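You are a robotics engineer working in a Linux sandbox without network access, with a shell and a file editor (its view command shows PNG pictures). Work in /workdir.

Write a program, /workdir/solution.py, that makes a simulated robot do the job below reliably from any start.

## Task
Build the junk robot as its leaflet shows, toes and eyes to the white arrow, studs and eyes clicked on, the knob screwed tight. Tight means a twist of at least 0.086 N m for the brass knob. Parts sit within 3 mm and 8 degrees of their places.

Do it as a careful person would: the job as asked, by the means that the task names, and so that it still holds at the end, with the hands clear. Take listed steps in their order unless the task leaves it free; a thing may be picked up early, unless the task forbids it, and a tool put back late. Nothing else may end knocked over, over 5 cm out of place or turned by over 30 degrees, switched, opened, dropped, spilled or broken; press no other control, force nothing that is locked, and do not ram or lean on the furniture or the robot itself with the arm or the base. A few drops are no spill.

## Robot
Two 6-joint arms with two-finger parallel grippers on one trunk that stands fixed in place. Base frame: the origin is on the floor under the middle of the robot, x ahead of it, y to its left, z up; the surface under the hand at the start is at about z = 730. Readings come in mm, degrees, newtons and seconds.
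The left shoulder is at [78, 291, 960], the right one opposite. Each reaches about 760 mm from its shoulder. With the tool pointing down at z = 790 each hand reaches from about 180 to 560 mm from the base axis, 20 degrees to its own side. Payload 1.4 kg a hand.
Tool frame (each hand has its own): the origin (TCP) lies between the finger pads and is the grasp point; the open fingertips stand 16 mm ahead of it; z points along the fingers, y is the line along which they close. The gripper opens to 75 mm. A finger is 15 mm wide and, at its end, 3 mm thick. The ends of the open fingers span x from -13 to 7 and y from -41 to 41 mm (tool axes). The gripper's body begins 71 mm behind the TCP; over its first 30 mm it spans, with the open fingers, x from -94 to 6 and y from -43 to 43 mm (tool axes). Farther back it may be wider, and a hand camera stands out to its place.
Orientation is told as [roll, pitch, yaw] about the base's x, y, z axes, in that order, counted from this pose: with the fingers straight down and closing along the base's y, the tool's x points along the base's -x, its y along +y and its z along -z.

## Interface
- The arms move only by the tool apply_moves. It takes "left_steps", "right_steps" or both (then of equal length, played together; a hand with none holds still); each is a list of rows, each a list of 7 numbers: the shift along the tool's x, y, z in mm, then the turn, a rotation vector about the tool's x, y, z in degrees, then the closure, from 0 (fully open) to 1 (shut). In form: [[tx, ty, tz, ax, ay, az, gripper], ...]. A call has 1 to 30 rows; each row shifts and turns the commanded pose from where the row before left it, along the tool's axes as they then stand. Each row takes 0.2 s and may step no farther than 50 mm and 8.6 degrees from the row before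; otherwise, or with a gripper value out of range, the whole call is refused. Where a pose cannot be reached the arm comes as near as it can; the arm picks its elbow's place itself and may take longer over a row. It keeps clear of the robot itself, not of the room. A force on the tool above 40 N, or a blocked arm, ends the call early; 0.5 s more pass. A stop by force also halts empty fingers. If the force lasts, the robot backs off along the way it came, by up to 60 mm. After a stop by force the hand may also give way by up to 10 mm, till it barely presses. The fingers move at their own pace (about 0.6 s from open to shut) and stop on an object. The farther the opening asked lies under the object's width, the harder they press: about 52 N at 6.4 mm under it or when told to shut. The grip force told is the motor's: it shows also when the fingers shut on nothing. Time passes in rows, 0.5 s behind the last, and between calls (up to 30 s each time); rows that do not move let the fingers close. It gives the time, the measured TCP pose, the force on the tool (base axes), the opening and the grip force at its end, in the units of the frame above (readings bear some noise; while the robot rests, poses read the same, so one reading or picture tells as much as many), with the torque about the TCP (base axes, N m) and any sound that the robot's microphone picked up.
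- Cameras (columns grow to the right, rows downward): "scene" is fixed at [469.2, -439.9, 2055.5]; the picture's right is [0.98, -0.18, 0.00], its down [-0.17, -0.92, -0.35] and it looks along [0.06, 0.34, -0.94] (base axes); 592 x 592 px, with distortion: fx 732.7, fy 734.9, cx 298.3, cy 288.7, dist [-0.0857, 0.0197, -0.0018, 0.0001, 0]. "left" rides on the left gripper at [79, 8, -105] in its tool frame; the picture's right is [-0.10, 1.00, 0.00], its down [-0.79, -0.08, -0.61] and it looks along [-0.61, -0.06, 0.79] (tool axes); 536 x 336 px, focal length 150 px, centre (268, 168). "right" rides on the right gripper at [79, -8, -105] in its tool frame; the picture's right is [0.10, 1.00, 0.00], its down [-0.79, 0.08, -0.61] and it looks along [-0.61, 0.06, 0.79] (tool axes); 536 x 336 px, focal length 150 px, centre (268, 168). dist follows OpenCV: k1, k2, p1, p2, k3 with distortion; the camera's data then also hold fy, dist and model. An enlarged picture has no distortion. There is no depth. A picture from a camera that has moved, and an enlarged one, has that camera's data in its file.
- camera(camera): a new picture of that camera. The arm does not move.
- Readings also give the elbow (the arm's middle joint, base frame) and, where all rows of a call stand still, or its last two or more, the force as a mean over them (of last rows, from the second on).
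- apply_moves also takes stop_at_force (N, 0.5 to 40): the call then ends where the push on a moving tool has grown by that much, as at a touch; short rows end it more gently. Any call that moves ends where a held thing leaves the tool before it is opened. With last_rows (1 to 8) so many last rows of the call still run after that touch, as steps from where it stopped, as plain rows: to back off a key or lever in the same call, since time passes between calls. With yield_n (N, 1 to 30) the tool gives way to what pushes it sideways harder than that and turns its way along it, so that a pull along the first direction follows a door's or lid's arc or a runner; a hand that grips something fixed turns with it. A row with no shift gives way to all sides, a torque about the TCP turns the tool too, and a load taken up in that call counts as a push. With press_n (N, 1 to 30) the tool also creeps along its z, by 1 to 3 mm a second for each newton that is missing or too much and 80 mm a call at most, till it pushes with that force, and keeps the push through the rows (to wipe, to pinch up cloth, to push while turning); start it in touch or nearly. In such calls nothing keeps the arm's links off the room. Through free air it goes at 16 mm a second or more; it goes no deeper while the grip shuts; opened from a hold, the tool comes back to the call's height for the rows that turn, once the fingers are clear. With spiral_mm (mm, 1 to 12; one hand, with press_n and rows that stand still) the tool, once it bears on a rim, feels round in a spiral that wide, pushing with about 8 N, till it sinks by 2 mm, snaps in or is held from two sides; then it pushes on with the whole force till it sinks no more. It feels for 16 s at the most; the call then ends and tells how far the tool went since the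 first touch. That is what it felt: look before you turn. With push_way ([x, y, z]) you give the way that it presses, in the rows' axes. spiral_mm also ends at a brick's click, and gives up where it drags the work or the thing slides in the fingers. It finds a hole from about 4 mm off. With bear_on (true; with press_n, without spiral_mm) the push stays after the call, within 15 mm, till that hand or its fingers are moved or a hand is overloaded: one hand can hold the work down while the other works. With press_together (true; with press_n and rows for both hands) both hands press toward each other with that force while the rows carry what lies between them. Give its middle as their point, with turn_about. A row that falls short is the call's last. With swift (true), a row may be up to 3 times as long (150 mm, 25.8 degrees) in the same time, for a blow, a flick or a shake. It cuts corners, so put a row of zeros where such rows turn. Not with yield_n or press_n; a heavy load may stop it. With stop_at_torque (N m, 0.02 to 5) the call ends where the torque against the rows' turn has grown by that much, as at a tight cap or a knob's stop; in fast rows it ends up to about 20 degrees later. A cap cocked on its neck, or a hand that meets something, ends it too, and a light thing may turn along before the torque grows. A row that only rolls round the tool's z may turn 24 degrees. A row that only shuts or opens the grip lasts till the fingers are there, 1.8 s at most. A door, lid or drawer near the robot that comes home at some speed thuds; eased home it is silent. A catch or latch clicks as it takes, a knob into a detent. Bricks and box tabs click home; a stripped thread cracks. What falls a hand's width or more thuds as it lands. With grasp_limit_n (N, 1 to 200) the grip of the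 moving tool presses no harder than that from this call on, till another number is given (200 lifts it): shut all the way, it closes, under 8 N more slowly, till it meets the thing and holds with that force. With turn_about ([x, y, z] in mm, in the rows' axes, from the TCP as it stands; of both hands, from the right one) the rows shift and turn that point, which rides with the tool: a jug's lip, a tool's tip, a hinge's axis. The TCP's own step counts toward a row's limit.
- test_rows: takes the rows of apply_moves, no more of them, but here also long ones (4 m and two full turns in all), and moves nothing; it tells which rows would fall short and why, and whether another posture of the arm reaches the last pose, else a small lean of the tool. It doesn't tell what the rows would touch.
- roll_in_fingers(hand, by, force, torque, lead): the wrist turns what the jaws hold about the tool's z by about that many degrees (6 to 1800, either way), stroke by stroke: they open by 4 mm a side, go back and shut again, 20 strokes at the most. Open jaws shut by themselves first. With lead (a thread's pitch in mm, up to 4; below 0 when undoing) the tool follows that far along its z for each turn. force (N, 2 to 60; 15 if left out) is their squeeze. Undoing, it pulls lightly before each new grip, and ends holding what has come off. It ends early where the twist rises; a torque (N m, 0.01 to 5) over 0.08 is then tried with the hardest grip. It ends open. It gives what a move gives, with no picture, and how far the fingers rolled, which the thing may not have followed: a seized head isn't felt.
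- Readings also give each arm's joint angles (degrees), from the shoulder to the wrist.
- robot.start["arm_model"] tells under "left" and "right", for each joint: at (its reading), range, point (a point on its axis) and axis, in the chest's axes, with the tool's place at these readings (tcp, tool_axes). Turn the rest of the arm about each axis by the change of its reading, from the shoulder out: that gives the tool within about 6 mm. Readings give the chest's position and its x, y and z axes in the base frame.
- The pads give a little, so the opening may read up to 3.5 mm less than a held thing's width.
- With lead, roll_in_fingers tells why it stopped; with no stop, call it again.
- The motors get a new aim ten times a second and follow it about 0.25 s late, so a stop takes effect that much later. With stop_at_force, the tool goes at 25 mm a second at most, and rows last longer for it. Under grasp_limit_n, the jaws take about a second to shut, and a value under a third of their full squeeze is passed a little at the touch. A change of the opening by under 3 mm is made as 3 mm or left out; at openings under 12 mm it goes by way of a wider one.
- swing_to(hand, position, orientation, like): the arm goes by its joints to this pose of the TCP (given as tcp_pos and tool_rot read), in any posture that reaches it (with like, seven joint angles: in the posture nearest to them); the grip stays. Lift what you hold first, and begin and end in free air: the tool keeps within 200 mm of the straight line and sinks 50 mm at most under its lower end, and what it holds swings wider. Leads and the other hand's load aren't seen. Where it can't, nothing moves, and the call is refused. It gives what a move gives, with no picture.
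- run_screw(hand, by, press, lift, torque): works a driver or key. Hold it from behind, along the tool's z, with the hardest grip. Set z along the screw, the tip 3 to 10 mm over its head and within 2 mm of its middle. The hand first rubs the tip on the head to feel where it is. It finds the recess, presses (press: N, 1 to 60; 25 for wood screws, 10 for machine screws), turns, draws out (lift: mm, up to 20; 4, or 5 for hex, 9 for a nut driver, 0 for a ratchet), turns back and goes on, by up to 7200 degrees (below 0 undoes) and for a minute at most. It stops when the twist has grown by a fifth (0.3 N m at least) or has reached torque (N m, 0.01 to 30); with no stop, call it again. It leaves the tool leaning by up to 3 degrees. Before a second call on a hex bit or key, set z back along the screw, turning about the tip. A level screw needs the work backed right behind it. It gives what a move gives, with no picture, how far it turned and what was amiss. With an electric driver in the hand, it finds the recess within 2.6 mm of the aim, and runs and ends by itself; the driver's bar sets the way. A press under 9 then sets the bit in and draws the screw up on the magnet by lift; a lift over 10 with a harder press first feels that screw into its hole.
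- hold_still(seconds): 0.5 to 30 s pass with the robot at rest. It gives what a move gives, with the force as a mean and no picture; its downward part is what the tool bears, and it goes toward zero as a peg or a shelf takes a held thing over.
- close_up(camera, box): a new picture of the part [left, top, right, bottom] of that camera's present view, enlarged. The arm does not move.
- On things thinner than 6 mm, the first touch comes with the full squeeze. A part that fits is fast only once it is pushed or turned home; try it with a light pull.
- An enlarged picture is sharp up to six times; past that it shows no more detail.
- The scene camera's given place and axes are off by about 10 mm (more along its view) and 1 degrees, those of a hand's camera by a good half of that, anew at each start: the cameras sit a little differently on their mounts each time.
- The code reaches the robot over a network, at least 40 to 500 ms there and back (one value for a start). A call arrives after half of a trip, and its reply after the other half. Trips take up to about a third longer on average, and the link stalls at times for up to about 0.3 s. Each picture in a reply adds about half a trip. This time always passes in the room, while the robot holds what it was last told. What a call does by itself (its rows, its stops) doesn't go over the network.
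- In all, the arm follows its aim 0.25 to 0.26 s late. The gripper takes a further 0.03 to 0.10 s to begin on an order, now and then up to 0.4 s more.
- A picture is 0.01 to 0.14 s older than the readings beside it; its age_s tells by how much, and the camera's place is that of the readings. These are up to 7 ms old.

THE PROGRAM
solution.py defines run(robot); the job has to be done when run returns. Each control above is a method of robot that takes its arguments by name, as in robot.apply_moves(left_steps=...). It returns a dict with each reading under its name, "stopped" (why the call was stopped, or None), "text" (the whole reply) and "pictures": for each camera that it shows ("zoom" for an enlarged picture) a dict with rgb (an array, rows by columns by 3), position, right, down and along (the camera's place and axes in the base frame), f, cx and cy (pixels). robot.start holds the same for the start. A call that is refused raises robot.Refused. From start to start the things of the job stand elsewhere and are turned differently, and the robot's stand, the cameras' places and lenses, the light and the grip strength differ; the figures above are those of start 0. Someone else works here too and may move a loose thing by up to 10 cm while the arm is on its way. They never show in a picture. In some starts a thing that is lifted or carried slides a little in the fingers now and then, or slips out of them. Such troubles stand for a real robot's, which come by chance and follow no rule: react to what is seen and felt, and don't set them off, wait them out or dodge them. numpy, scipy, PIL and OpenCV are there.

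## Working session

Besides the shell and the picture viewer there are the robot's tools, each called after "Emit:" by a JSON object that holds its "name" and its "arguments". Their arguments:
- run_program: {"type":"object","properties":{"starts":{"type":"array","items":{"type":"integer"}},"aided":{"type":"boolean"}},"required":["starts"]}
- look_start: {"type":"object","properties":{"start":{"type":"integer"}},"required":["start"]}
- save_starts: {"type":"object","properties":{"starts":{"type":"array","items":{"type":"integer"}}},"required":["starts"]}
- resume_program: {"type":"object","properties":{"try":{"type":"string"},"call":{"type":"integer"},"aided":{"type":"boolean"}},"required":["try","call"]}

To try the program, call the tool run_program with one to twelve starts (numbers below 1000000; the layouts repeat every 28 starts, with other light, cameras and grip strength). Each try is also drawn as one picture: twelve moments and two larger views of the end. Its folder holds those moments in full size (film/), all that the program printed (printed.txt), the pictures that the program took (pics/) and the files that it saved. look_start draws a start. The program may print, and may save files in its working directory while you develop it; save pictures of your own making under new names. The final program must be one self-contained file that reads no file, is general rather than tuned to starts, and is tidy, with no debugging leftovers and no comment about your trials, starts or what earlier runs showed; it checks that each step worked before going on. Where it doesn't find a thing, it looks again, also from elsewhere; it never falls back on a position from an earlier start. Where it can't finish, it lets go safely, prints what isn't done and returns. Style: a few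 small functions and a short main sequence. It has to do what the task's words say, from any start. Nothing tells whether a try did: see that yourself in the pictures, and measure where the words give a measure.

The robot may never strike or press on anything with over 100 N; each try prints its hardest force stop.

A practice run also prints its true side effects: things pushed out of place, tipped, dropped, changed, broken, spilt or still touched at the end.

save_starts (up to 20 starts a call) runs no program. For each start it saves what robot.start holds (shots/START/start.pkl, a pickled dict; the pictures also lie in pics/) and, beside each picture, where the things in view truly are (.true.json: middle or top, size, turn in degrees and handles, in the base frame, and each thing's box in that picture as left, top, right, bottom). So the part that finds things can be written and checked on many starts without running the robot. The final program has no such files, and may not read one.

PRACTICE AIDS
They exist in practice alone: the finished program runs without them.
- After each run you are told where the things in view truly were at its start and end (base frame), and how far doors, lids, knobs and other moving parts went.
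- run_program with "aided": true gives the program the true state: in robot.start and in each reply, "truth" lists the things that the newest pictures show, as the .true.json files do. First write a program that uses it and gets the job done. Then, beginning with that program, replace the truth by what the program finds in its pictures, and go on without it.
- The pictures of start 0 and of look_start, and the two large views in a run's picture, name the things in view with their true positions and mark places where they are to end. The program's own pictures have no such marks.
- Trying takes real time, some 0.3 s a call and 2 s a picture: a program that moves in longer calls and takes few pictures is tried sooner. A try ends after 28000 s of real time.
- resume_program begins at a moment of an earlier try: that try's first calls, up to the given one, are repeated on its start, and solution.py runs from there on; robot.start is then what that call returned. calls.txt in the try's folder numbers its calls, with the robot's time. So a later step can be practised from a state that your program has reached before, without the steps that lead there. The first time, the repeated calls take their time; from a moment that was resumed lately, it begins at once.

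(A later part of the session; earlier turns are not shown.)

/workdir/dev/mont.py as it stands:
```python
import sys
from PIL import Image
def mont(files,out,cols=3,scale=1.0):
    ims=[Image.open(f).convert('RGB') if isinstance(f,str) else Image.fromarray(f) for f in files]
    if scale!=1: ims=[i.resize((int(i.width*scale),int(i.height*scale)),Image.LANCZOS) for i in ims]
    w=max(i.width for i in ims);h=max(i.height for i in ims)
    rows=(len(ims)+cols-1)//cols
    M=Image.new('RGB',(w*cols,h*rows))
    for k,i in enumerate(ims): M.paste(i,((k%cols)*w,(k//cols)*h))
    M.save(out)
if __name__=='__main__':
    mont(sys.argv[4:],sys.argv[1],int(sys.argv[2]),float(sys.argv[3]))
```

```bash
cd /workdir/dev; cat src/9c_seat.py src/9d_job.py lab.py
```

```text
# ---------------------------------------------------------------- putting parts on

def look_at_work(cell, arm, seat):
    """Measure, with both hands' cameras, where the held part's hole is from the tip of the peg."""
    part, watcher = arm.held, cell.other(arm)
    views = [a.camera.view(part.T[:3, 3], 55 if part.shape is TIN else 34) for a in (arm, watcher)]
    bodies = [part, seat.host] + cell.built(seat.host)
    if fit(views[:1], [part], {part: slipping(arm, 0.4)}, cell.screens(), (12, 5, 3))[0] < 0.3:
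        check_hold(cell, arm)
    swivel = {cell.head: flat(0.01, 8)} if seat.host is cell.head else {}
    fit(views, bodies, {arm.camera: spread(0.8, 0.25)} | swivel, cell.screens(), (35, 12, 6) if swivel else (20, 6))
    free = {part: spread(0.5, 0.4 if part.shape is TIN else 1), arm.camera: spread(0.5, 0.1), watcher.camera: spread(0.8, 0.1)}
    if seat.host.carrier:
        free[seat.host] = spread([0.3, 0.3, 0.2], [0.4, 0.4, 1])
    scores = fit(views, bodies, free, cell.screens(), (10, 5, 3, 3))
    arm.believe_camera()
    log("  work", scores[:2], apply(inv(seat.at(seat.peg)), part.T[:3, 3]), np.cross(seat.at()[:3, 2], part.T[:3, 2]) / DEG, arm.force)
    snap("work", cell, views, bodies)
    return apply(inv(seat.at(seat.peg)), part.T[:3, 3])


def squared(part, seat, out):
    """The pose on the seat's axis that is nearest to how the part is turned now."""
    T = seat.at(out)
    return T @ pose(rot(Z * heading((inv(T) @ part.T)[:, 0]))) if part.shape.swing else T


def bring(cell, grip, seat):
    """Carry the held part to just off the tip of its peg. Returns how far out it is to be let go."""
    arm, part = grip.arm, grip.arm.held
    cost, turn, release = mountings(cell, grip, part, seat)
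    log("  mounting", cost, release)
    if turn is None:
        raise Trouble(f"the {part.shape.name} cannot be seated as it is held")
    postures = [arm.solve(seat.at(out) @ turn @ grip.local) for out in (seat.peg + 12, release)]
    if turn[2, 2] < 0:
        part.T = part.T @ about(part.shape.centre, Y * np.pi)
    tip = seat.at(seat.peg)[:3, 3]
    watch(cell, cell.other(arm), arm, postures, tip)
    travel(cell, arm, postures[0])
    check_hold(cell, arm)
    for a in cell.arms:
        locate_hand(cell, a, tip)
    return release


def line_up(cell, arm, seat):
    """Trim the wrist until a stroke of one joint takes the held part onto the peg: that stroke for a mm, and its length."""
    part = arm.held
    holes = [-19 * X, 19 * X] if part.shape is TIN else [0 * X]
    for n in range(7):
        at, before, axis = look_at_work(cell, arm, seat), arm.q, seat.at()[:3, 2]
        stroke, way = arm.stroke(arm.q, arm.hold[:3, 3], -axis)
        if n < 3 and (norm(at[:2]) > 9 or at[2] > 20 or angle(axis, part.T[:3, 2]) > 2.5 * DEG):
            arm.go(shift(-13 * way) @ squared(part, seat, seat.peg) @ inv(arm.hold), 8)
            continue
        goal = arm.solve(squared(part, seat, seat.peg - 0.5) @ inv(arm.hold)) - stroke * max(at[2], 6)
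        arm.trim(arm.tool(goal), apply(arm.hold, holes), way, 0.35 + 0.2 * (n > 0), 4)
        if arm.q is before:
            break
    return stroke, apply(inv(seat.at(seat.peg)), part.T[:3, 3])[2]


def thread(cell, arm, seat):
    """Start the held part onto its peg."""
    for attempt in range(4):
        stroke, length = line_up(cell, arm, seat)
        for length in (length + 8, 8):
            arm.glide([arm.q + stroke * length], 4, False)
            at = look_at_work(cell, arm, seat)
            if norm(at[:2]) > 1.2 + abs(at[2]) / 5:
                break
            if at[2] < (-1.5 if seat.kind is not KNOB else 0.3):
                return
        arm.glide([arm.q - stroke * (12 - at[2])], 6, False)
    raise Trouble(f"the {seat.kind.name} does not go onto its peg")


def slide(cell, arm, seat, release):
    """Move the held part along its peg until it is about so far out."""
    out = release + (1 if seat.level else 5)
    for beyond in (4, 8, 12):
        if apply(inv(seat.at()), arm.held.T[:3, 3])[2] > out:
            arm.go(squared(arm.held, seat, out - beyond) @ inv(arm.hold), 6, free=False)
            look_at_work(cell, arm, seat)
    if seat.kind in (SHOE, HEAD):
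        arm.trim(seat.at() @ inv(arm.hold), apply(arm.hold, [20 * X, -20 * X]), Z, 0.8, 100)


def drive_home(cell, arm, seat, release):
    """Work the held part down its peg as its kind needs it, and leave it there."""
    try:
        if seat.kind is STUD:
            for force in (24, 34):
                if not arm.clicks:
                    arm.push(-Z * force, arm.hold[:3, 3])
        else:
            slide(cell, arm, seat, release + {EYEBALL: 1.5, KNOB: 2.5}.get(seat.kind, 0))
    finally:
        seat.fast = seat.kind in (STUD, EYEBALL) and arm.clicks > 0
        let_go(cell, arm, seat.host)
    withdraw(cell, arm)


def pinch(cell, seat):
    """Click an eye home by squeezing it and the head between the fingers."""
    head, middle = cell.head, apply(seat.local, -12 * Z)
    grips = [Grip(arm, tool_on(middle, bearing, lean), 49) for arm in cell.arms for bearing in (90, 270) for lean in range(-90, 91, 5)]
    costs = [strain(grip.arm.solve(shift(Z * 25) @ head.T @ grip.local)) for grip in grips]
    costs = [cost + (crowding(cell, grip, head.T, head) if cost < np.inf else 0) for cost, grip in zip(costs, grips)]
    if min(costs) == np.inf:
        raise Trouble("no hand can pinch the eye")
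    grip = grips[np.argmin(costs)]
    reach_for(cell, grip, head)
    clicks = grip.arm.clicks
    grip.arm.grip(0, grasp_limit_n=FIRM)
    log("  pinch", grip.arm.side, min(costs), grip.arm.gap)
    seat.fast = grip.arm.clicks > clicks or abs(grip.arm.gap - 45.3) < 0.6
    grip.arm.grip(66)
    withdraw(cell, grip.arm)


def screw(cell, seat):
    """Run the knob down stroke by stroke, and on until the light grip slips on it."""
    knob, tight = seat.part, 0
    grip, turn = turning_grip(cell, knob, -130 * DEG)
    arm = grip.arm
    reach_for(cell, grip, knob)
    for n in range(int(20 * np.pi / abs(turn))):
        arm.grip(0, grasp_limit_n=LIGHT)
        try:
            arm.circle(knob.T[:3, 3], turn, 32, 3, stop_at_torque=[0.1, 0.1, 0.1, 0.15, 0.2][tight])
        except Trouble as trouble:
            log("  stop", tight, trouble)
        arm.grip(grip.width + 16)
        done = heading((inv(knob.T) @ arm.T @ inv(grip.local))[:, 0])
        arm.glide([arm.solve(knob.T @ pose(rot(Z * t)) @ grip.local) for t in np.linspace(done, 0, 6)[1:]], 38)
        measure(cell, arm, knob, 1.0)
        log("  stroke", n, done / DEG, (inv(seat.at()) @ knob.T)[2, 3])
        tight += (inv(seat.at()) @ knob.T)[2, 3] < 0.9
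        seat.fast = tight == 5
        if seat.fast:
            break
        arm.trim(knob.T @ grip.local, [Z * 12], Z, 2, 2.5)
    withdraw(cell, arm)


def put_on(cell, grip, seat):
    release = bring(cell, grip, seat)
    thread(cell, grip.arm, seat)
    seat.part = grip.arm.held
    drive_home(cell, grip.arm, seat, release)


def misfit(cell, seat):
    """Look at the part on a seat: how far out along the peg it is, and by how much it is turned."""
    part, trials = seat.part, []
    built = cell.built(part)
    for outs in ([0], np.arange(0, seat.peg + 2, 4)):
        middle, views = apply(seat.at(np.mean(outs)), part.shape.centre), []
        for _ in range(2):
            views.append(look_at(cell, middle, part.shape.radius + 18 + max(outs) / 2, part, views))
            fit(views[-1:], built, {views[-1].camera: spread(0.6, 0.15)}, [part], (10, 5, 3))
        for out in outs:
            body = Body(part.shape, squared(part, seat, out) if part.shape.plain else seat.at(out))
            free = {body: spread_in(body.T, [0.3, 0.3, 1.5], [1, 1, 5])} | {view.camera: spread(0.2, 0.03) for view in views}
            score = fit(views, [body] + built, free, reaches=(18, 6, 3))[0]
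            trials.append((score * np.sqrt(colour_match(views, body, built)), body.T))
        score, part.T = max(trials, key=lambda t: t[0])
        off = inv(seat.at()) @ part.T
        log("  seat", score, off[:3, 3], rotvec(off[:3, :3]) / DEG)
        snap("seat", cell, views, [part] + built)
        if score > 0.33:
            return off[2, 3], 0 if part.shape.plain else heading(off[:, 0])
    return seat.lose()


def adjust(cell, seat):
    """Take hold of a part on its peg again and move it home."""
    grips = free_grips(cell, seat.part, 6)
    if not grips:
        raise Trouble(f"the {seat.kind.name} cannot be reached on its peg")
    grip = min(grips, key=lambda g: g[0])[1]
    pick(cell, grip, seat.part)
    drive_home(cell, grip.arm, seat, 0)


def fetch(cell, seat):
    """Get a part for a seat into a hand, so held that it can be put on."""
    for _ in range(8):
        if cell.changed:
            look_round(cell, [seat.kind])
        part, grip, place = next_move(cell, seat)
        if grip is None:
            bring_near(cell, part)
            continue
        lift(cell, grip, part)
        if place is None:
            return grip
        lay_down(cell, grip.arm, place)
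    raise Trouble(f"no way to take the {seat.kind.name}")


def prepare(cell, seat):
    """Arrange the work for a seat. The stand is turned for the eyes early, as the head covers the lid that turns it."""
    if seat.kind is TIN:
        gather(cell)
    elif seat.kind in (COG, LIMB):
        turn_stand(cell, best_turn(cell, seat))
    elif seat.kind is COLLAR:
        turn_stand(cell, best_turn(cell, Seat(EYEBALL, cell.tin, (0, -18, 105), 7, FRONT)))


def mount(cell, seat):
    """Bring a part onto a seat and see to it that it is home."""
    finish = {EYEBALL: pinch, KNOB: screw}.get(seat.kind, adjust)
    if cell.changed:
        look_round(cell, [seat.kind])
    if not seat.part:
        prepare(cell, seat)
        put_on(cell, fetch(cell, seat), seat)
        if finish is not adjust and not seat.fast:
            finish(cell, seat)
    for _ in range(4):
        if seat.fast:
            seat.part.T = squared(seat.part, seat, 0)
            return
        out, turn = misfit(cell, seat)
        if seat.kind not in (STUD, EYEBALL, KNOB) and out < 1.6 and abs(turn) < 4.5 * DEG:
            return
        finish(cell, seat)
    raise Trouble(f"the {seat.kind.name} is not home")


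def set_down(cell, arm):
    """Lay the held part on the board: as it should lie or, failing that, as it is held."""
    holds = [(0, Grip(arm, inv(arm.hold), arm.gap))]
    for rests in (None, [DOWN @ arm.hold[:3, :3]]):
        grip, place = way_aside(cell, arm.held, holds, rests)
        if grip:
            return lay_down(cell, arm, place)
    raise Trouble(f"no free place for the {arm.held.shape.name}")


def free_hands(cell):
    """Let go safely of whatever the hands still hold."""
    for arm in cell.arms:
        if arm.opening == 0:
            arm.grip(0)
            if arm.held and arm.gap < 2:
                arm.held.carrier = arm.held.local = arm.held = None
            if arm.held is cell.stand:
                let_go(cell, arm)
            elif arm.held:
                set_down(cell, arm)
            else:
                arm.grip(arm.gap + 14)


def leaflet(cell):
    """The seats, in the leaflet's order."""
    stand, tin, head = cell.stand, cell.tin, cell.head
    return [*[Seat(kind, stand, (x, 0, z), 98.2 - z) for kind, z in ((SHOE, 16), (REEL, 28), (CHINA, 60)) for x in (-19, 19)],
            Seat(TIN, stand, (0, 0, 74), 24.2),
            *[Seat(STUD, tin, (x, 0, 70), 7) for x in (-29, 29)],
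            Seat(COG, tin, (0, -22, 42), 15, FRONT),
            *[Seat(LIMB, tin, (37 * s, 0, 49), 20, rot(Z * s * np.pi / 2) @ FRONT) for s in (-1, 1)],
            Seat(COLLAR, tin, (0, 0, 70), 94.4), Seat(HEAD, tin, (0, 0, 82), 82.4),
            *[Seat(EYEBALL, head, (x, -18, 23), 7, FRONT) for x in (12.5, -12.5)],
            *[Seat(kind, tin, (0, 0, z), 164.4 - z) for kind, z in ((DOME, 118), (BLUE, 140), (KNOB, 154))]]


def get_ready(cell):
    """Find the board, learn how the cameras and the arms are off, and find the parts."""
    find_board(cell)
    for arm in cell.arms:
        arm.resync()
        measure_mount(arm)
    persist(cell, park)
    align_scene(cell)
    for arm in cell.arms:
        persist(cell, calibrate, arm)
    persist(cell, look_round, [part.shape for part in cell.parts])


def persist(cell, step, *arguments):
    """Try a step until it has worked."""
    for _ in range(8):
        try:
            free_hands(cell)
            return step(cell, *arguments)
        except Trouble as trouble:
            print(f"Trying again: {trouble}")
            cell.changed = True
    raise Trouble("too many mishaps")


def run(robot):
    cell = Cell(robot)
    seats = leaflet(cell)
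    steps = seats + [seat for seat in seats if seat.kind in (COG, LIMB, HEAD)]
    try:
        get_ready(cell)
        while steps:
            persist(cell, mount, steps[0])
            steps.pop(0)
        print("The junk robot is built.")
    except Trouble as trouble:
        print(f"Giving up ({trouble}). Not done:", ", ".join(seat.kind.name for seat in seats if seat in steps))
    with suppress(Trouble):
        persist(cell, park)


"""dev harness: call counting, checkpoints, overlays"""
from dv import *
import traceback,io
cv2.setNumThreads(1)
SHAPES={id(v):k for k,v in vars(main).items() if isinstance(v,Shape)}
class Bot:
    def __init__(s,robot): s._r=robot;s.n=0;s.start=robot.start;s.Refused=robot.Refused;s.clock=0;s.last=None
    def __getattr__(s,name):
        def f(**k):
            s.n+=1
            try: r=getattr(s._r,name)(**k)
            except s.Refused: _log('REFUSED',name);raise
            s.clock=r.get('clock',s.clock);s.last=r
            for l in r['text'].split('\n'):
                if any(w in l.lower() for w in('sound','heard','click','thud','crack','short','meet')): _log('SOUND',l[:200])
            return r
        return f
BOT=None;OUT=None
class Pk(pickle.Pickler):
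    def persistent_id(s,o): return 'bot' if isinstance(o,Bot) else SHAPES.get(id(o)) if isinstance(o,Shape) else None
class Un(pickle.Unpickler):
    def persistent_load(s,k): return BOT if k=='bot' else getattr(main,k)
def ckpt(*o):
    Pk(open(f'ck{BOT.n}.pkl','wb')).dump((BOT.n,o));_log(f'== ckpt clock {BOT.clock:.0f} cpu {time.process_time():.0f} real {time.time()-T0:.0f}')
def load(path):
    n,o=Un(open(path,'rb')).load()
    if BOT: BOT.n=n
    return o
def begin(robot):
    global BOT,T0;BOT=Bot(robot);T0=time.time();os.makedirs('ov',exist_ok=True);os.makedirs('st',exist_ok=True);return BOT
def _snap(tag,cell,views,bodies):
    Image.fromarray(np.hstack([label(draw(v,bodies,cell.screens())[:336],f'{BOT.n} {tag}') for v in views])).save(f'ov/{BOT.n:04}_{tag}.jpg',quality=88)
def _log(*a): print(f'#{BOT.n if BOT else 0}',*[np.round(x,2) if isinstance(x,(float,np.floating,np.ndarray)) else x for x in a],flush=True,file=OUT)
main.snap=snap=_snap;main.log=log=_log
def pack(v): return dict(rgb=v.rgb,f=v.f,cx=v.middle[0]+.5,cy=v.middle[1]+.5,T=v.camera.T.copy(),cam=v.camera.name,gain=v.camera.gain.copy())

_play,_glide=Arm.play,Arm.glide
def _rec(x): pickle.dump(x,open('moves.pkl','ab'))
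def play(s,commands,**o):
    q,t=s.q,s.told;r=_play(s,commands,**o)
    _rec(dict(n=BOT.n,side=s.side,q0=q,told=t,cmd=np.array(commands),q1=s.q,f=s.force,m=r[s.side+'_moment'],held=s.held and s.held.shape.name,o=o,by=sys._getframe(1).f_code.co_name,goal=getattr(s,'_goal',None),lead=s.lead.copy(),stopped=r['stopped']));s._goal=None
    return r
def glide(s,way,*a,**o):
    s._goal=(way[-1],a,o);return _glide(s,way,*a,**o)
Arm.play,Arm.glide=play,glide
def resume(robot,path):
    global CELL;begin(robot);cell,seats=load('/workdir/runs/'+path);CELL=cell
    return cell,seats

_zoom=Camera.zoom;CELL=None
_init=Cell.__init__
def init(s,r):
    global CELL;_init(s,r);CELL=s
Cell.__init__=init
class Pk2(Pk):
    def persistent_id(s,o): return 'Z' if isinstance(o,np.ndarray) and o.size>50000 else Pk.persistent_id(s,o)
def zoom(s,*a):
    v=_zoom(s,*a)
    if CELL and os.path.isdir('st'):
        Pk2(open(f'st/{BOT.n}.pkl','wb')).dump((CELL,s.name,v.f,v.middle,cv2.imencode('.png',v.rgb)[1].tobytes()))
    return v
Camera.zoom=zoom
def state(run,*ns,frozen=False):
    """cell as it was at the last of these pictures, and the views"""
    o=[Un(open(f'/workdir/runs/{run}/st/{n}.pkl','rb')).load() for n in ns];cell=o[-1][0]
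    cam=lambda c,name:next(x for x in [c.scene]+[a.camera for a in c.arms] if x.name==name)
    return cell,[View(dict(rgb=cv2.imdecode(np.frombuffer(png,np.uint8),1),f=f,cx=m[0]+.5,cy=m[1]+.5),cam(c if frozen else cell,name)) for c,name,f,m,png in o]


def whole(robot,path=None,which=None):
    """the whole job with checkpoints; the long log goes to log.txt"""
    global OUT;import resource
    OUT=open('log.txt','w');notes=[]
    def say(*a): _log('!!',*a);notes.append(f'#{BOT.n} '+' '.join(map(str,a)).replace('Trying again: ','')[:70])
    main.print=say;done=0
    try:
        if path: cell,seats=resume(robot,path)
        else: cell=Cell(begin(robot));seats=leaflet(cell);get_ready(cell);ckpt(cell,seats)
        steps=[s for s in seats if not s.part or s.kind is KNOB]+[s for s in seats if s.kind in (COG,LIMB,HEAD)]
        for s in steps if which is None else [seats[i] for i in which]:
            _log('==== seat',seats.index(s),s.kind.name)
            try: persist(cell,mount,s);done+=1
            except Trouble:
                say('GAVE UP',s.kind.name)
                if s.kind not in (STUD,COG,LIMB,EYEBALL) or seats[-1].part: break
            ckpt(cell,seats)
        persist(cell,park)
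    except Exception: traceback.print_exc(file=OUT);OUT.flush();notes.append(traceback.format_exc(limit=-1)[-300:])
    print('; '.join(notes)[-900:]);print(f'done {done} cpu {time.process_time():.0f} real {time.time()-T0:.0f} MB {resource.getrusage(0).ru_maxrss//1024}')
```

```bash
cd /workdir/runs; grep -h "ckpt\|==== seat" 029_start0/log.txt | paste - - | cut -c1-150; for s in 1 2 3 4 5 8 9; do echo s$s; grep "ckpt" 029_start$s/log.txt | sed -n '1p;8p;$p'; done; cat /workdir/dev/mv.py; cat /workdir/dev/dv.py
```

```text
#101 == ckpt clock 184 cpu 33 real 198	#101 ==== seat 0 copper shoe
#150 == ckpt clock 257 cpu 37 real 280	#150 ==== seat 1 copper shoe
#231 == ckpt clock 383 cpu 44 real 403	#231 ==== seat 2 red reel
#298 == ckpt clock 492 cpu 49 real 503	#298 ==== seat 3 red reel
#338 == ckpt clock 547 cpu 53 real 565	#338 ==== seat 4 china bead
#393 == ckpt clock 636 cpu 58 real 648	#393 ==== seat 5 china bead
#439 == ckpt clock 720 cpu 62 real 747	#439 ==== seat 6 tea tin
#599 == ckpt clock 988 cpu 84 real 1098	#599 ==== seat 7 shoulder stud
#637 == ckpt clock 1064 cpu 86 real 1252	#637 ==== seat 8 shoulder stud
#709 == ckpt clock 1154 cpu 91 real 1503	#709 ==== seat 9 red cog
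#751 == ckpt clock 1214 cpu 99 real 1593	#751 ==== seat 10 spring arm
#843 == ckpt clock 1373 cpu 112 real 1807	#843 ==== seat 11 spring arm
#906 == ckpt clock 1488 cpu 123 real 1976	#906 ==== seat 12 collar cog
#1067 == ckpt clock 1705 cpu 137 real 2239	#1067 ==== seat 13 spice tin
#1141 == ckpt clock 1819 cpu 143 real 2482	#1141 ==== seat 14 eye
#1194 == ckpt clock 1900 cpu 150 real 2595	#1194 ==== seat 15 eye
#1276 == ckpt clock 2041 cpu 159 real 2779	#1276 ==== seat 16 bell dome
#1338 == ckpt clock 2117 cpu 166 real 2896	#1338 ==== seat 17 blue bead
#1429 == ckpt clock 2243 cpu 175 real 3156	#1429 ==== seat 18 brass knob
#1663 == ckpt clock 2803 cpu 190 real 5005	#1663 ==== seat 9 red cog
#1669 == ckpt clock 2816 cpu 193 real 5015	#1669 ==== seat 10 spring arm
#1681 == ckpt clock 2843 cpu 204 real 5041	#1681 ==== seat 11 spring arm
#1687 == ckpt clock 2857 cpu 207 real 5051	#1687 ==== seat 13 spice tin
#1766 == ckpt clock 2965 cpu 218 real 5315	
s1
#153 == ckpt clock 363 cpu 62 real 339
#691 == ckpt clock 1455 cpu 114 real 1397
#4510 == ckpt clock 8381 cpu 702 real 14857
s2
#165 == ckpt clock 360 cpu 81 real 371
#658 == ckpt clock 1277 cpu 155 real 1368
#2342 == ckpt clock 4724 cpu 474 real 7094
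s3
#167 == ckpt clock 303 cpu 65 real 311
#562 == ckpt clock 890 cpu 102 real 944
#2123 == ckpt clock 3808 cpu 502 real 5914
s4
#179 == ckpt clock 330 cpu 68 real 338
#624 == ckpt clock 1020 cpu 119 real 1050
#2342 == ckpt clock 3803 cpu 465 real 3940
s5
#187 == ckpt clock 357 cpu 80 real 360
#711 == ckpt clock 1142 cpu 135 real 1208
#4360 == ckpt clock 6580 cpu 646 real 9079
s8
#121 == ckpt clock 225 cpu 46 real 247
#710 == ckpt clock 1158 cpu 126 real 1285
#4051 == ckpt clock 5274 cpu 447 real 10644
s9
#124 == ckpt clock 244 cpu 52 real 264
#571 == ckpt clock 1001 cpu 111 real 1106
#4990 == ckpt clock 7446 cpu 854 real 13687
from lab import *
np.set_printoptions(precision=2,suppress=True,linewidth=200)
def moves(run):
    f=open(f'/workdir/runs/{run}/moves.pkl','rb');o=[]
    while 1:
        try:o.append(pickle.load(f))
        except EOFError: return o
if __name__=='__main__':
  a,b=map(int,sys.argv[2:4])
  for m in moves(sys.argv[1]):
    if a<=m['n']<=b:
        if m['by']=='glide': print(m['n'],m['side'][0],'G',len(m['cmd']),'want',(m['goal'][0]-m['q0'])/DEG,'miss',(m['q1']-m['goal'][0])/DEG,'lag',(m['cmd'][-2]-m['q1'])/DEG,m['f'])
        elif m['by']=='nudge' and len(sys.argv)>4: print(m['n'],m['side'][0],'N  want',(m['cmd'][1]-m['q0']-m['lead'].mean(0))/DEG,'got',(m['q1']-m['q0'])/DEG,'pulse',(m['cmd'][0]-m['q0'])/DEG,m['f'])
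"""dev helpers"""
import os
for v in ('OMP_NUM_THREADS','OPENBLAS_NUM_THREADS'): os.environ[v]='1'
import pickle,json,time,sys,glob
import main
from main import *
from mont import mont
from PIL import Image
np.set_printoptions(precision=2,suppress=True,linewidth=190)
def camT(p): return pose(Rotation.from_matrix(np.array([p['right'],p['down'],p['along']]).T).as_matrix(),p['position'])
def Cam(T):
    c=Body(None,T);c.gain=np.ones(3,np.float32);return c
def draw(v,bodies,occ=(),z=1,crop=None,gamma=.75,fitto=None):
    U=[outline(v,b,[*bodies,*occ],600)[1] for b in bodies];A=np.vstack(U)
    im=(255*(v.rgb/255.)**gamma).astype(np.uint8);o=np.zeros(2);size=v.size*z
    if crop:
        B=U[0] if len(U[0]) else v.pixels(apply(bodies[0].T,bodies[0].shape.corners))
        if fitto: z=crop/np.ptp(B,axis=0).max()/fitto
        o=((B.max(0)+B.min(0))/2+.5)*z-crop/2;size=(crop,crop)
    im=cv2.warpAffine(im,np.array([[z,0,(z-1)/2-o[0]],[0,z,(z-1)/2-o[1]]]),tuple(map(int,size)),flags=cv2.INTER_CUBIC)
    for p in np.rint((A+.5)*z-.5-o).astype(int):
        if 0<=p[0]<im.shape[1] and 0<=p[1]<im.shape[0]: im[p[1],p[0]]=(0,255,0)
    return im
def label(im,t): cv2.putText(im,str(t),(2,11),0,.38,(0,0,0),3);cv2.putText(im,str(t),(2,11),0,.38,(255,255,0));return im
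def bundle(make,par,obs,free,reaches=(10,6,4,3,3,3),step=1.,sig=None,crease=.5):
    """make(**par)->pieces; obs: list of (view,[bodies],[others]); bodies with .param use the shape. free: {body:sigma6}"""
    names=list(par);p0=np.array([par[n] for n in names],float);p=p0.copy();F=list(free);T0=[b.T for b in F];idx={b:len(p)+6*k for k,b in enumerate(F)}
    x=np.zeros(len(p)+6*len(F));prior=np.diag(1/np.r_[[(sig or {}).get(n,2.) for n in names],np.concatenate([free[b] for b in F])]**2)
    for R in reaches:
        pcs=make(**dict(zip(names,p)));sh=Shape(*pcs,step=step,crease=crease)
        dV=[[ (q[1]-o[1])/.01 for q,o in zip(make(**dict(zip(names,p+.01*e))),pcs)] for e in np.eye(len(p))]
        segs=[np.unique(np.sort(np.vstack([pc.hull.simplices[:,[a,b]] for a,b in((0,1),(1,2),(0,2))]),1),axis=0) for pc in sh.pieces]
        for v,B,O in obs:
            for b in B:
                if getattr(b,'param',0): b.shape=sh
        blocks=[]
        for v,B,O in obs:
            for b in B:
                P,u,n,k=outline(v,b,[*B,*O],400)
                if len(P)<4: continue
                c=apply(inv(v.camera.T),P);g=np.c_[n,-(n*c[:,:2]).sum(1)/c[:,2]]*v.f/c[:,2:]@v.camera.T[:3,:3].T
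                Jp=np.zeros((len(P),len(p)));cols=list(range(len(p)));Js=[Jp]
                if getattr(b,'param',0):
                    L=apply(inv(b.T),P);gl=g@b.T[:3,:3]
                    for kk in set(k):
                        m=k==kk;V=sh.pieces[kk].corners;a,bb=V[segs[kk][:,0]],V[segs[kk][:,1]];d=bb-a
                        t=(((L[m][:,None]-a)*d).sum(2)/(d*d).sum(1)).clip(0,1);e=norm(L[m][:,None]-a-t[...,None]*d).argmin(1);t=t[np.arange(len(e)),e][:,None]
                        for j in range(len(p)): Jp[m,j]=((dV[j][kk][segs[kk][e,0]]*(1-t)+dV[j][kk][segs[kk][e,1]]*t)*gl[m]).sum(1)
                for o,s in ((getattr(b,'root',b),1),(v.camera,-1)):
                    if o in idx: Js.append(s*np.c_[g,np.cross(P-o.T[:3,3],g)]);cols+=range(idx[o],idx[o]+6)
                blocks.append((np.hstack(Js),np.array(cols),*edges_near(v,u,n,b.shape.colours[k],R)[:3]))
        d=0*x
        for bl in np.geomspace(max(R/2.5,1),max(R/6,.7),5):
            H=prior.copy();r=-prior@x;sc=[]
            for J,cols,i,off,st in blocks:
                w=st**2*np.exp(-.5*((off-(J@d[cols])[i])/bl)**2);W=np.bincount(i,w,len(J));t=np.bincount(i,w*off,len(J))/(W+1e-12);W=W/(W+.15)
                A=J.T*W/(2*bl)**2;H[np.ix_(cols,cols)]+=A@J;r[cols]+=A@t;sc.append(W.mean())
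            d=np.linalg.solve(H,r)
        x+=d;p=p0+x[:len(p)]
        for b,T in zip(F,T0): b.T=twisted(T,x[idx[b]:idx[b]+6])
    sd=np.sqrt(np.diag(np.linalg.inv(H)))
    print(' '.join(f'{n}={v:.2f}({s:.2f})' for n,v,s in zip(names,p,sd)),'score %.2f'%np.mean(sc))
    return dict(zip(names,p)),sc

COLOURS.update(hole=COLOURS['any'],black=COLOURS['dark'],thread=COLOURS['red'],spring=COLOURS['any'],board=COLOURS['any'])
FLAT=flat(1,1.15);LOOSE=spread(1,.23)
```

```bash
cd /workdir/runs; cat > /workdir/dev/lg.sh <<'E'
#!/bin/bash
# lg.sh RUN a b : log lines between calls a and b
awk -v a=$2 -v b=$3 '/^#/{n=substr($1,2)+0} n>=a && n<=b' /workdir/runs/$1/log.txt | sed -E 's/ +/ /g; s/\[ /[/g; s/ \]/]/g' | cut -c1-${4:-170}
E
chmod +x /workdir/dev/lg.sh; /workdir/dev/lg.sh 029_start1 700 945
```

```text
#702 trim 2 [-0.49 0.32 0.07]
#703 gap 13.8 15 [-0.4 -0.3 0.8]
#705 hold 1 0.6 [0.09 -0.15 -0.4 0.11 1.29 -0.2]
#705 mounting 0.05 0.0
#714 hold 1 0.62 [0.12 0.04 -0.1 0.06 0.96 0.11]
#718 work [0.67 0.68] [0.04 -2.01 10.92] [0.09 -0.9 0.01] [-0.4 0.3 0.]
#723 trim 5 [-0.08 0.36 -1.52]
#725 work [0.61 0.67] [2.4 -1.58 11.47] [-0.5 -1.77 0.03] [-0.2 0.6 -0.3]
#726 trim 1 [-0.02 -0.07 -0.58]
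#728 work [0.62 0.65] [1.91 -0.82 11.45] [0.08 -2.6 0.06] [-0.9 -0.4 0.2]
#731 work [0.66 0.7] [4.13 -1.02 13.12] [0.1 -0.76 0.02] [-1.7 -0.5 -1.]
#745 trim failed [0.96 1.45 -1.04]
#747 work [0.68 0.68] [2.3 -1.12 13.75] [0.9 -0.8 0.] [-0.6 -0.6 0.7]
#759 trim 12 [0.06 0.38 -1.88]
#761 work [0.62 0.69] [2.37 -0.8 14.37] [1.08 -0.9 0.] [0.3 -1.4 0.3]
#775 trim failed [0.49 0.28 -1.98]
#777 work [0.7 0.7] [2.14 -0.75 15.93] [1.2 -0.87 -0.] [-1.5 -0.4 -0.7]
#791 trim failed [0.21 0.67 -0.74]
#794 work [0.66 0.7] [0.72 -1.48 -0.59] [1.94 1.81 -0.13] [-1. -1.2 1.7]
#797 work [0.67 0.71] [3.06 -1.04 14.8] [1.34 -0.03 -0.04] [0.6 0.7 0.1]
#802 trim 5 [-0.14 0.18 -1.87]
#804 work [0.61 0.7] [2.36 -0.66 15.64] [1.99 -0.27 -0.05] [-1. 0.7 -1.5]
#808 trim 4 [0.16 0.45 -1.56]
#810 work [0.68 0.71] [2.5 -0.61 16.91] [2.24 -0.62 -0.04] [-3.5 0. -1.8]
#824 trim failed [0.07 0.47 -3.13]
#826 work [0.68 0.7] [2.59 -0.32 18.94] [3.22 -0.43 -0.08] [-2.3 0.3 -1.2]
#826 trim 0 [0.18 0.22 -0.78]
#829 work [0.66 0.68] [-0.05 -1.19 0.44] [3.88 2.21 -0.21] [-0.1 0.7 0.7]
#832 work [0.68 0.71] [0.02 -1.25 0.51] [3.51 2.57 -0.21] [-2.4 1.4 0.7]
#835 work [0.67 0.71] [1.61 -1.02 10.2] [2.95 1.71 -0.15] [-2.2 0.4 -1.4]
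#838 work [0.69 0.72] [2.74 -1.25 14.53] [0.56 -0.19 -0.01] [0.8 -1.4 0.1]
#852 trim failed [0.73 1.56 -1.42]
#854 work [0.68 0.71] [2.58 -1.07 15.41] [1.05 -0.43 -0.02] [-0.7 -1.1 -1.2]
#857 trim 3 [0.2 0.36 -1.37]
#859 work [0.61 0.72] [2.61 -1. 15.8] [1.02 -0.41 -0.02] [-1.2 -1.4 -0.1]
#873 trim failed [0.19 0.73 -1.67]
#875 work [0.69 0.72] [2.68 -0.94 16.71] [1.09 -0.52 -0.01] [0. -0.9 -1.3]
#887 trim 12 [-0.01 0.56 -1.39]
#889 work [0.66 0.72] [2.58 -0.81 17.08] [1.43 -1.01 -0.] [0.3 -2. -0.7]
#903 trim failed [0.19 0.85 -1.47]
#905 work [0.67 0.72] [3.04 -0.42 17.89] [1.82 -1.79 0.01] [-0.9 0. -0.5]
#919 trim failed [0.24 1.18 -1.3]
#922 work [0.66 0.7] [0.8 -1.23 -0.67] [2.41 1.08 -0.12] [-1.7 0.5 2.]
#925 work [0.66 0.71] [3.08 -0.86 14.12] [1.48 -0.45 -0.03] [1.6 -1.2 0.2]
#935 trim 10 [-0.18 0.3 -1.15]
#937 work [0.68 0.72] [1.97 -0.49 14.39] [2.13 -0.6 -0.05] [-1. -0.5 0.2]
#937 trim 0 [0.36 0.29 -0.73]
#940 work [0.58 0.7] [0.58 -1.24 -0.82] [2.03 1.39 -0.13] [-2.8 0.7 1.4]
#941 !! Trying again: the shoulder stud does not go onto its peg
```

```bash
cd /workdir/runs; grep -l "spiral" */calls.txt; grep -l "press_n" */calls.txt; grep -l "roll_in" */calls.txt; ls; ls 029_start1/ov | awk -F_ '$1>=700 && $1<=835' | tr '\n' ' '; cd 029_start1/ov; python3 /workdir/dev/mont.py /tmp/m.png 2 0.9 0718_work.jpg 0777_work.jpg 0794_work.jpg 0829_work.jpg 0832_work.jpg 0922_work.jpg
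```

```text
001_start0
003_start0
004_start0
004_start1
004_start2
005_start0
005_start1
006_start0
006_start1
006_start12
006_start4
006_start7
006_start9
007_start4
007_start9
008_start4
008_start9
009_start4
010_start0
010_start4
011_start0
012_start0
013_start0
014_start0
016_start0
016_start1
016_start4
017_start0
017_start1
017_start4
018_start0
019_start0
019_start1
019_start4
019_start5
019_start9
020_start9
021_start9
022_start0
022_start1
022_start4
022_start5
022_start9
023_start9
024_start0
025_start0
026_start0
027_start0
028_start0
029_start0
029_start1
029_start2
029_start3
029_start4
029_start5
029_start8
029_start9
0705_hold.jpg 0714_hold.jpg 0715_hand.jpg 0716_hand.jpg 0718_work.jpg 0725_work.jpg 0728_work.jpg 0731_work.jpg 0747_work.jpg 0761_work.jpg 0777_work.jpg 0794_work.jpg 0797_work.jpg 0804_work.jpg 0810_work.jpg 0826_work.jpg 0829_work.jpg 0832_work.jpg 0835_work.jpg 
```

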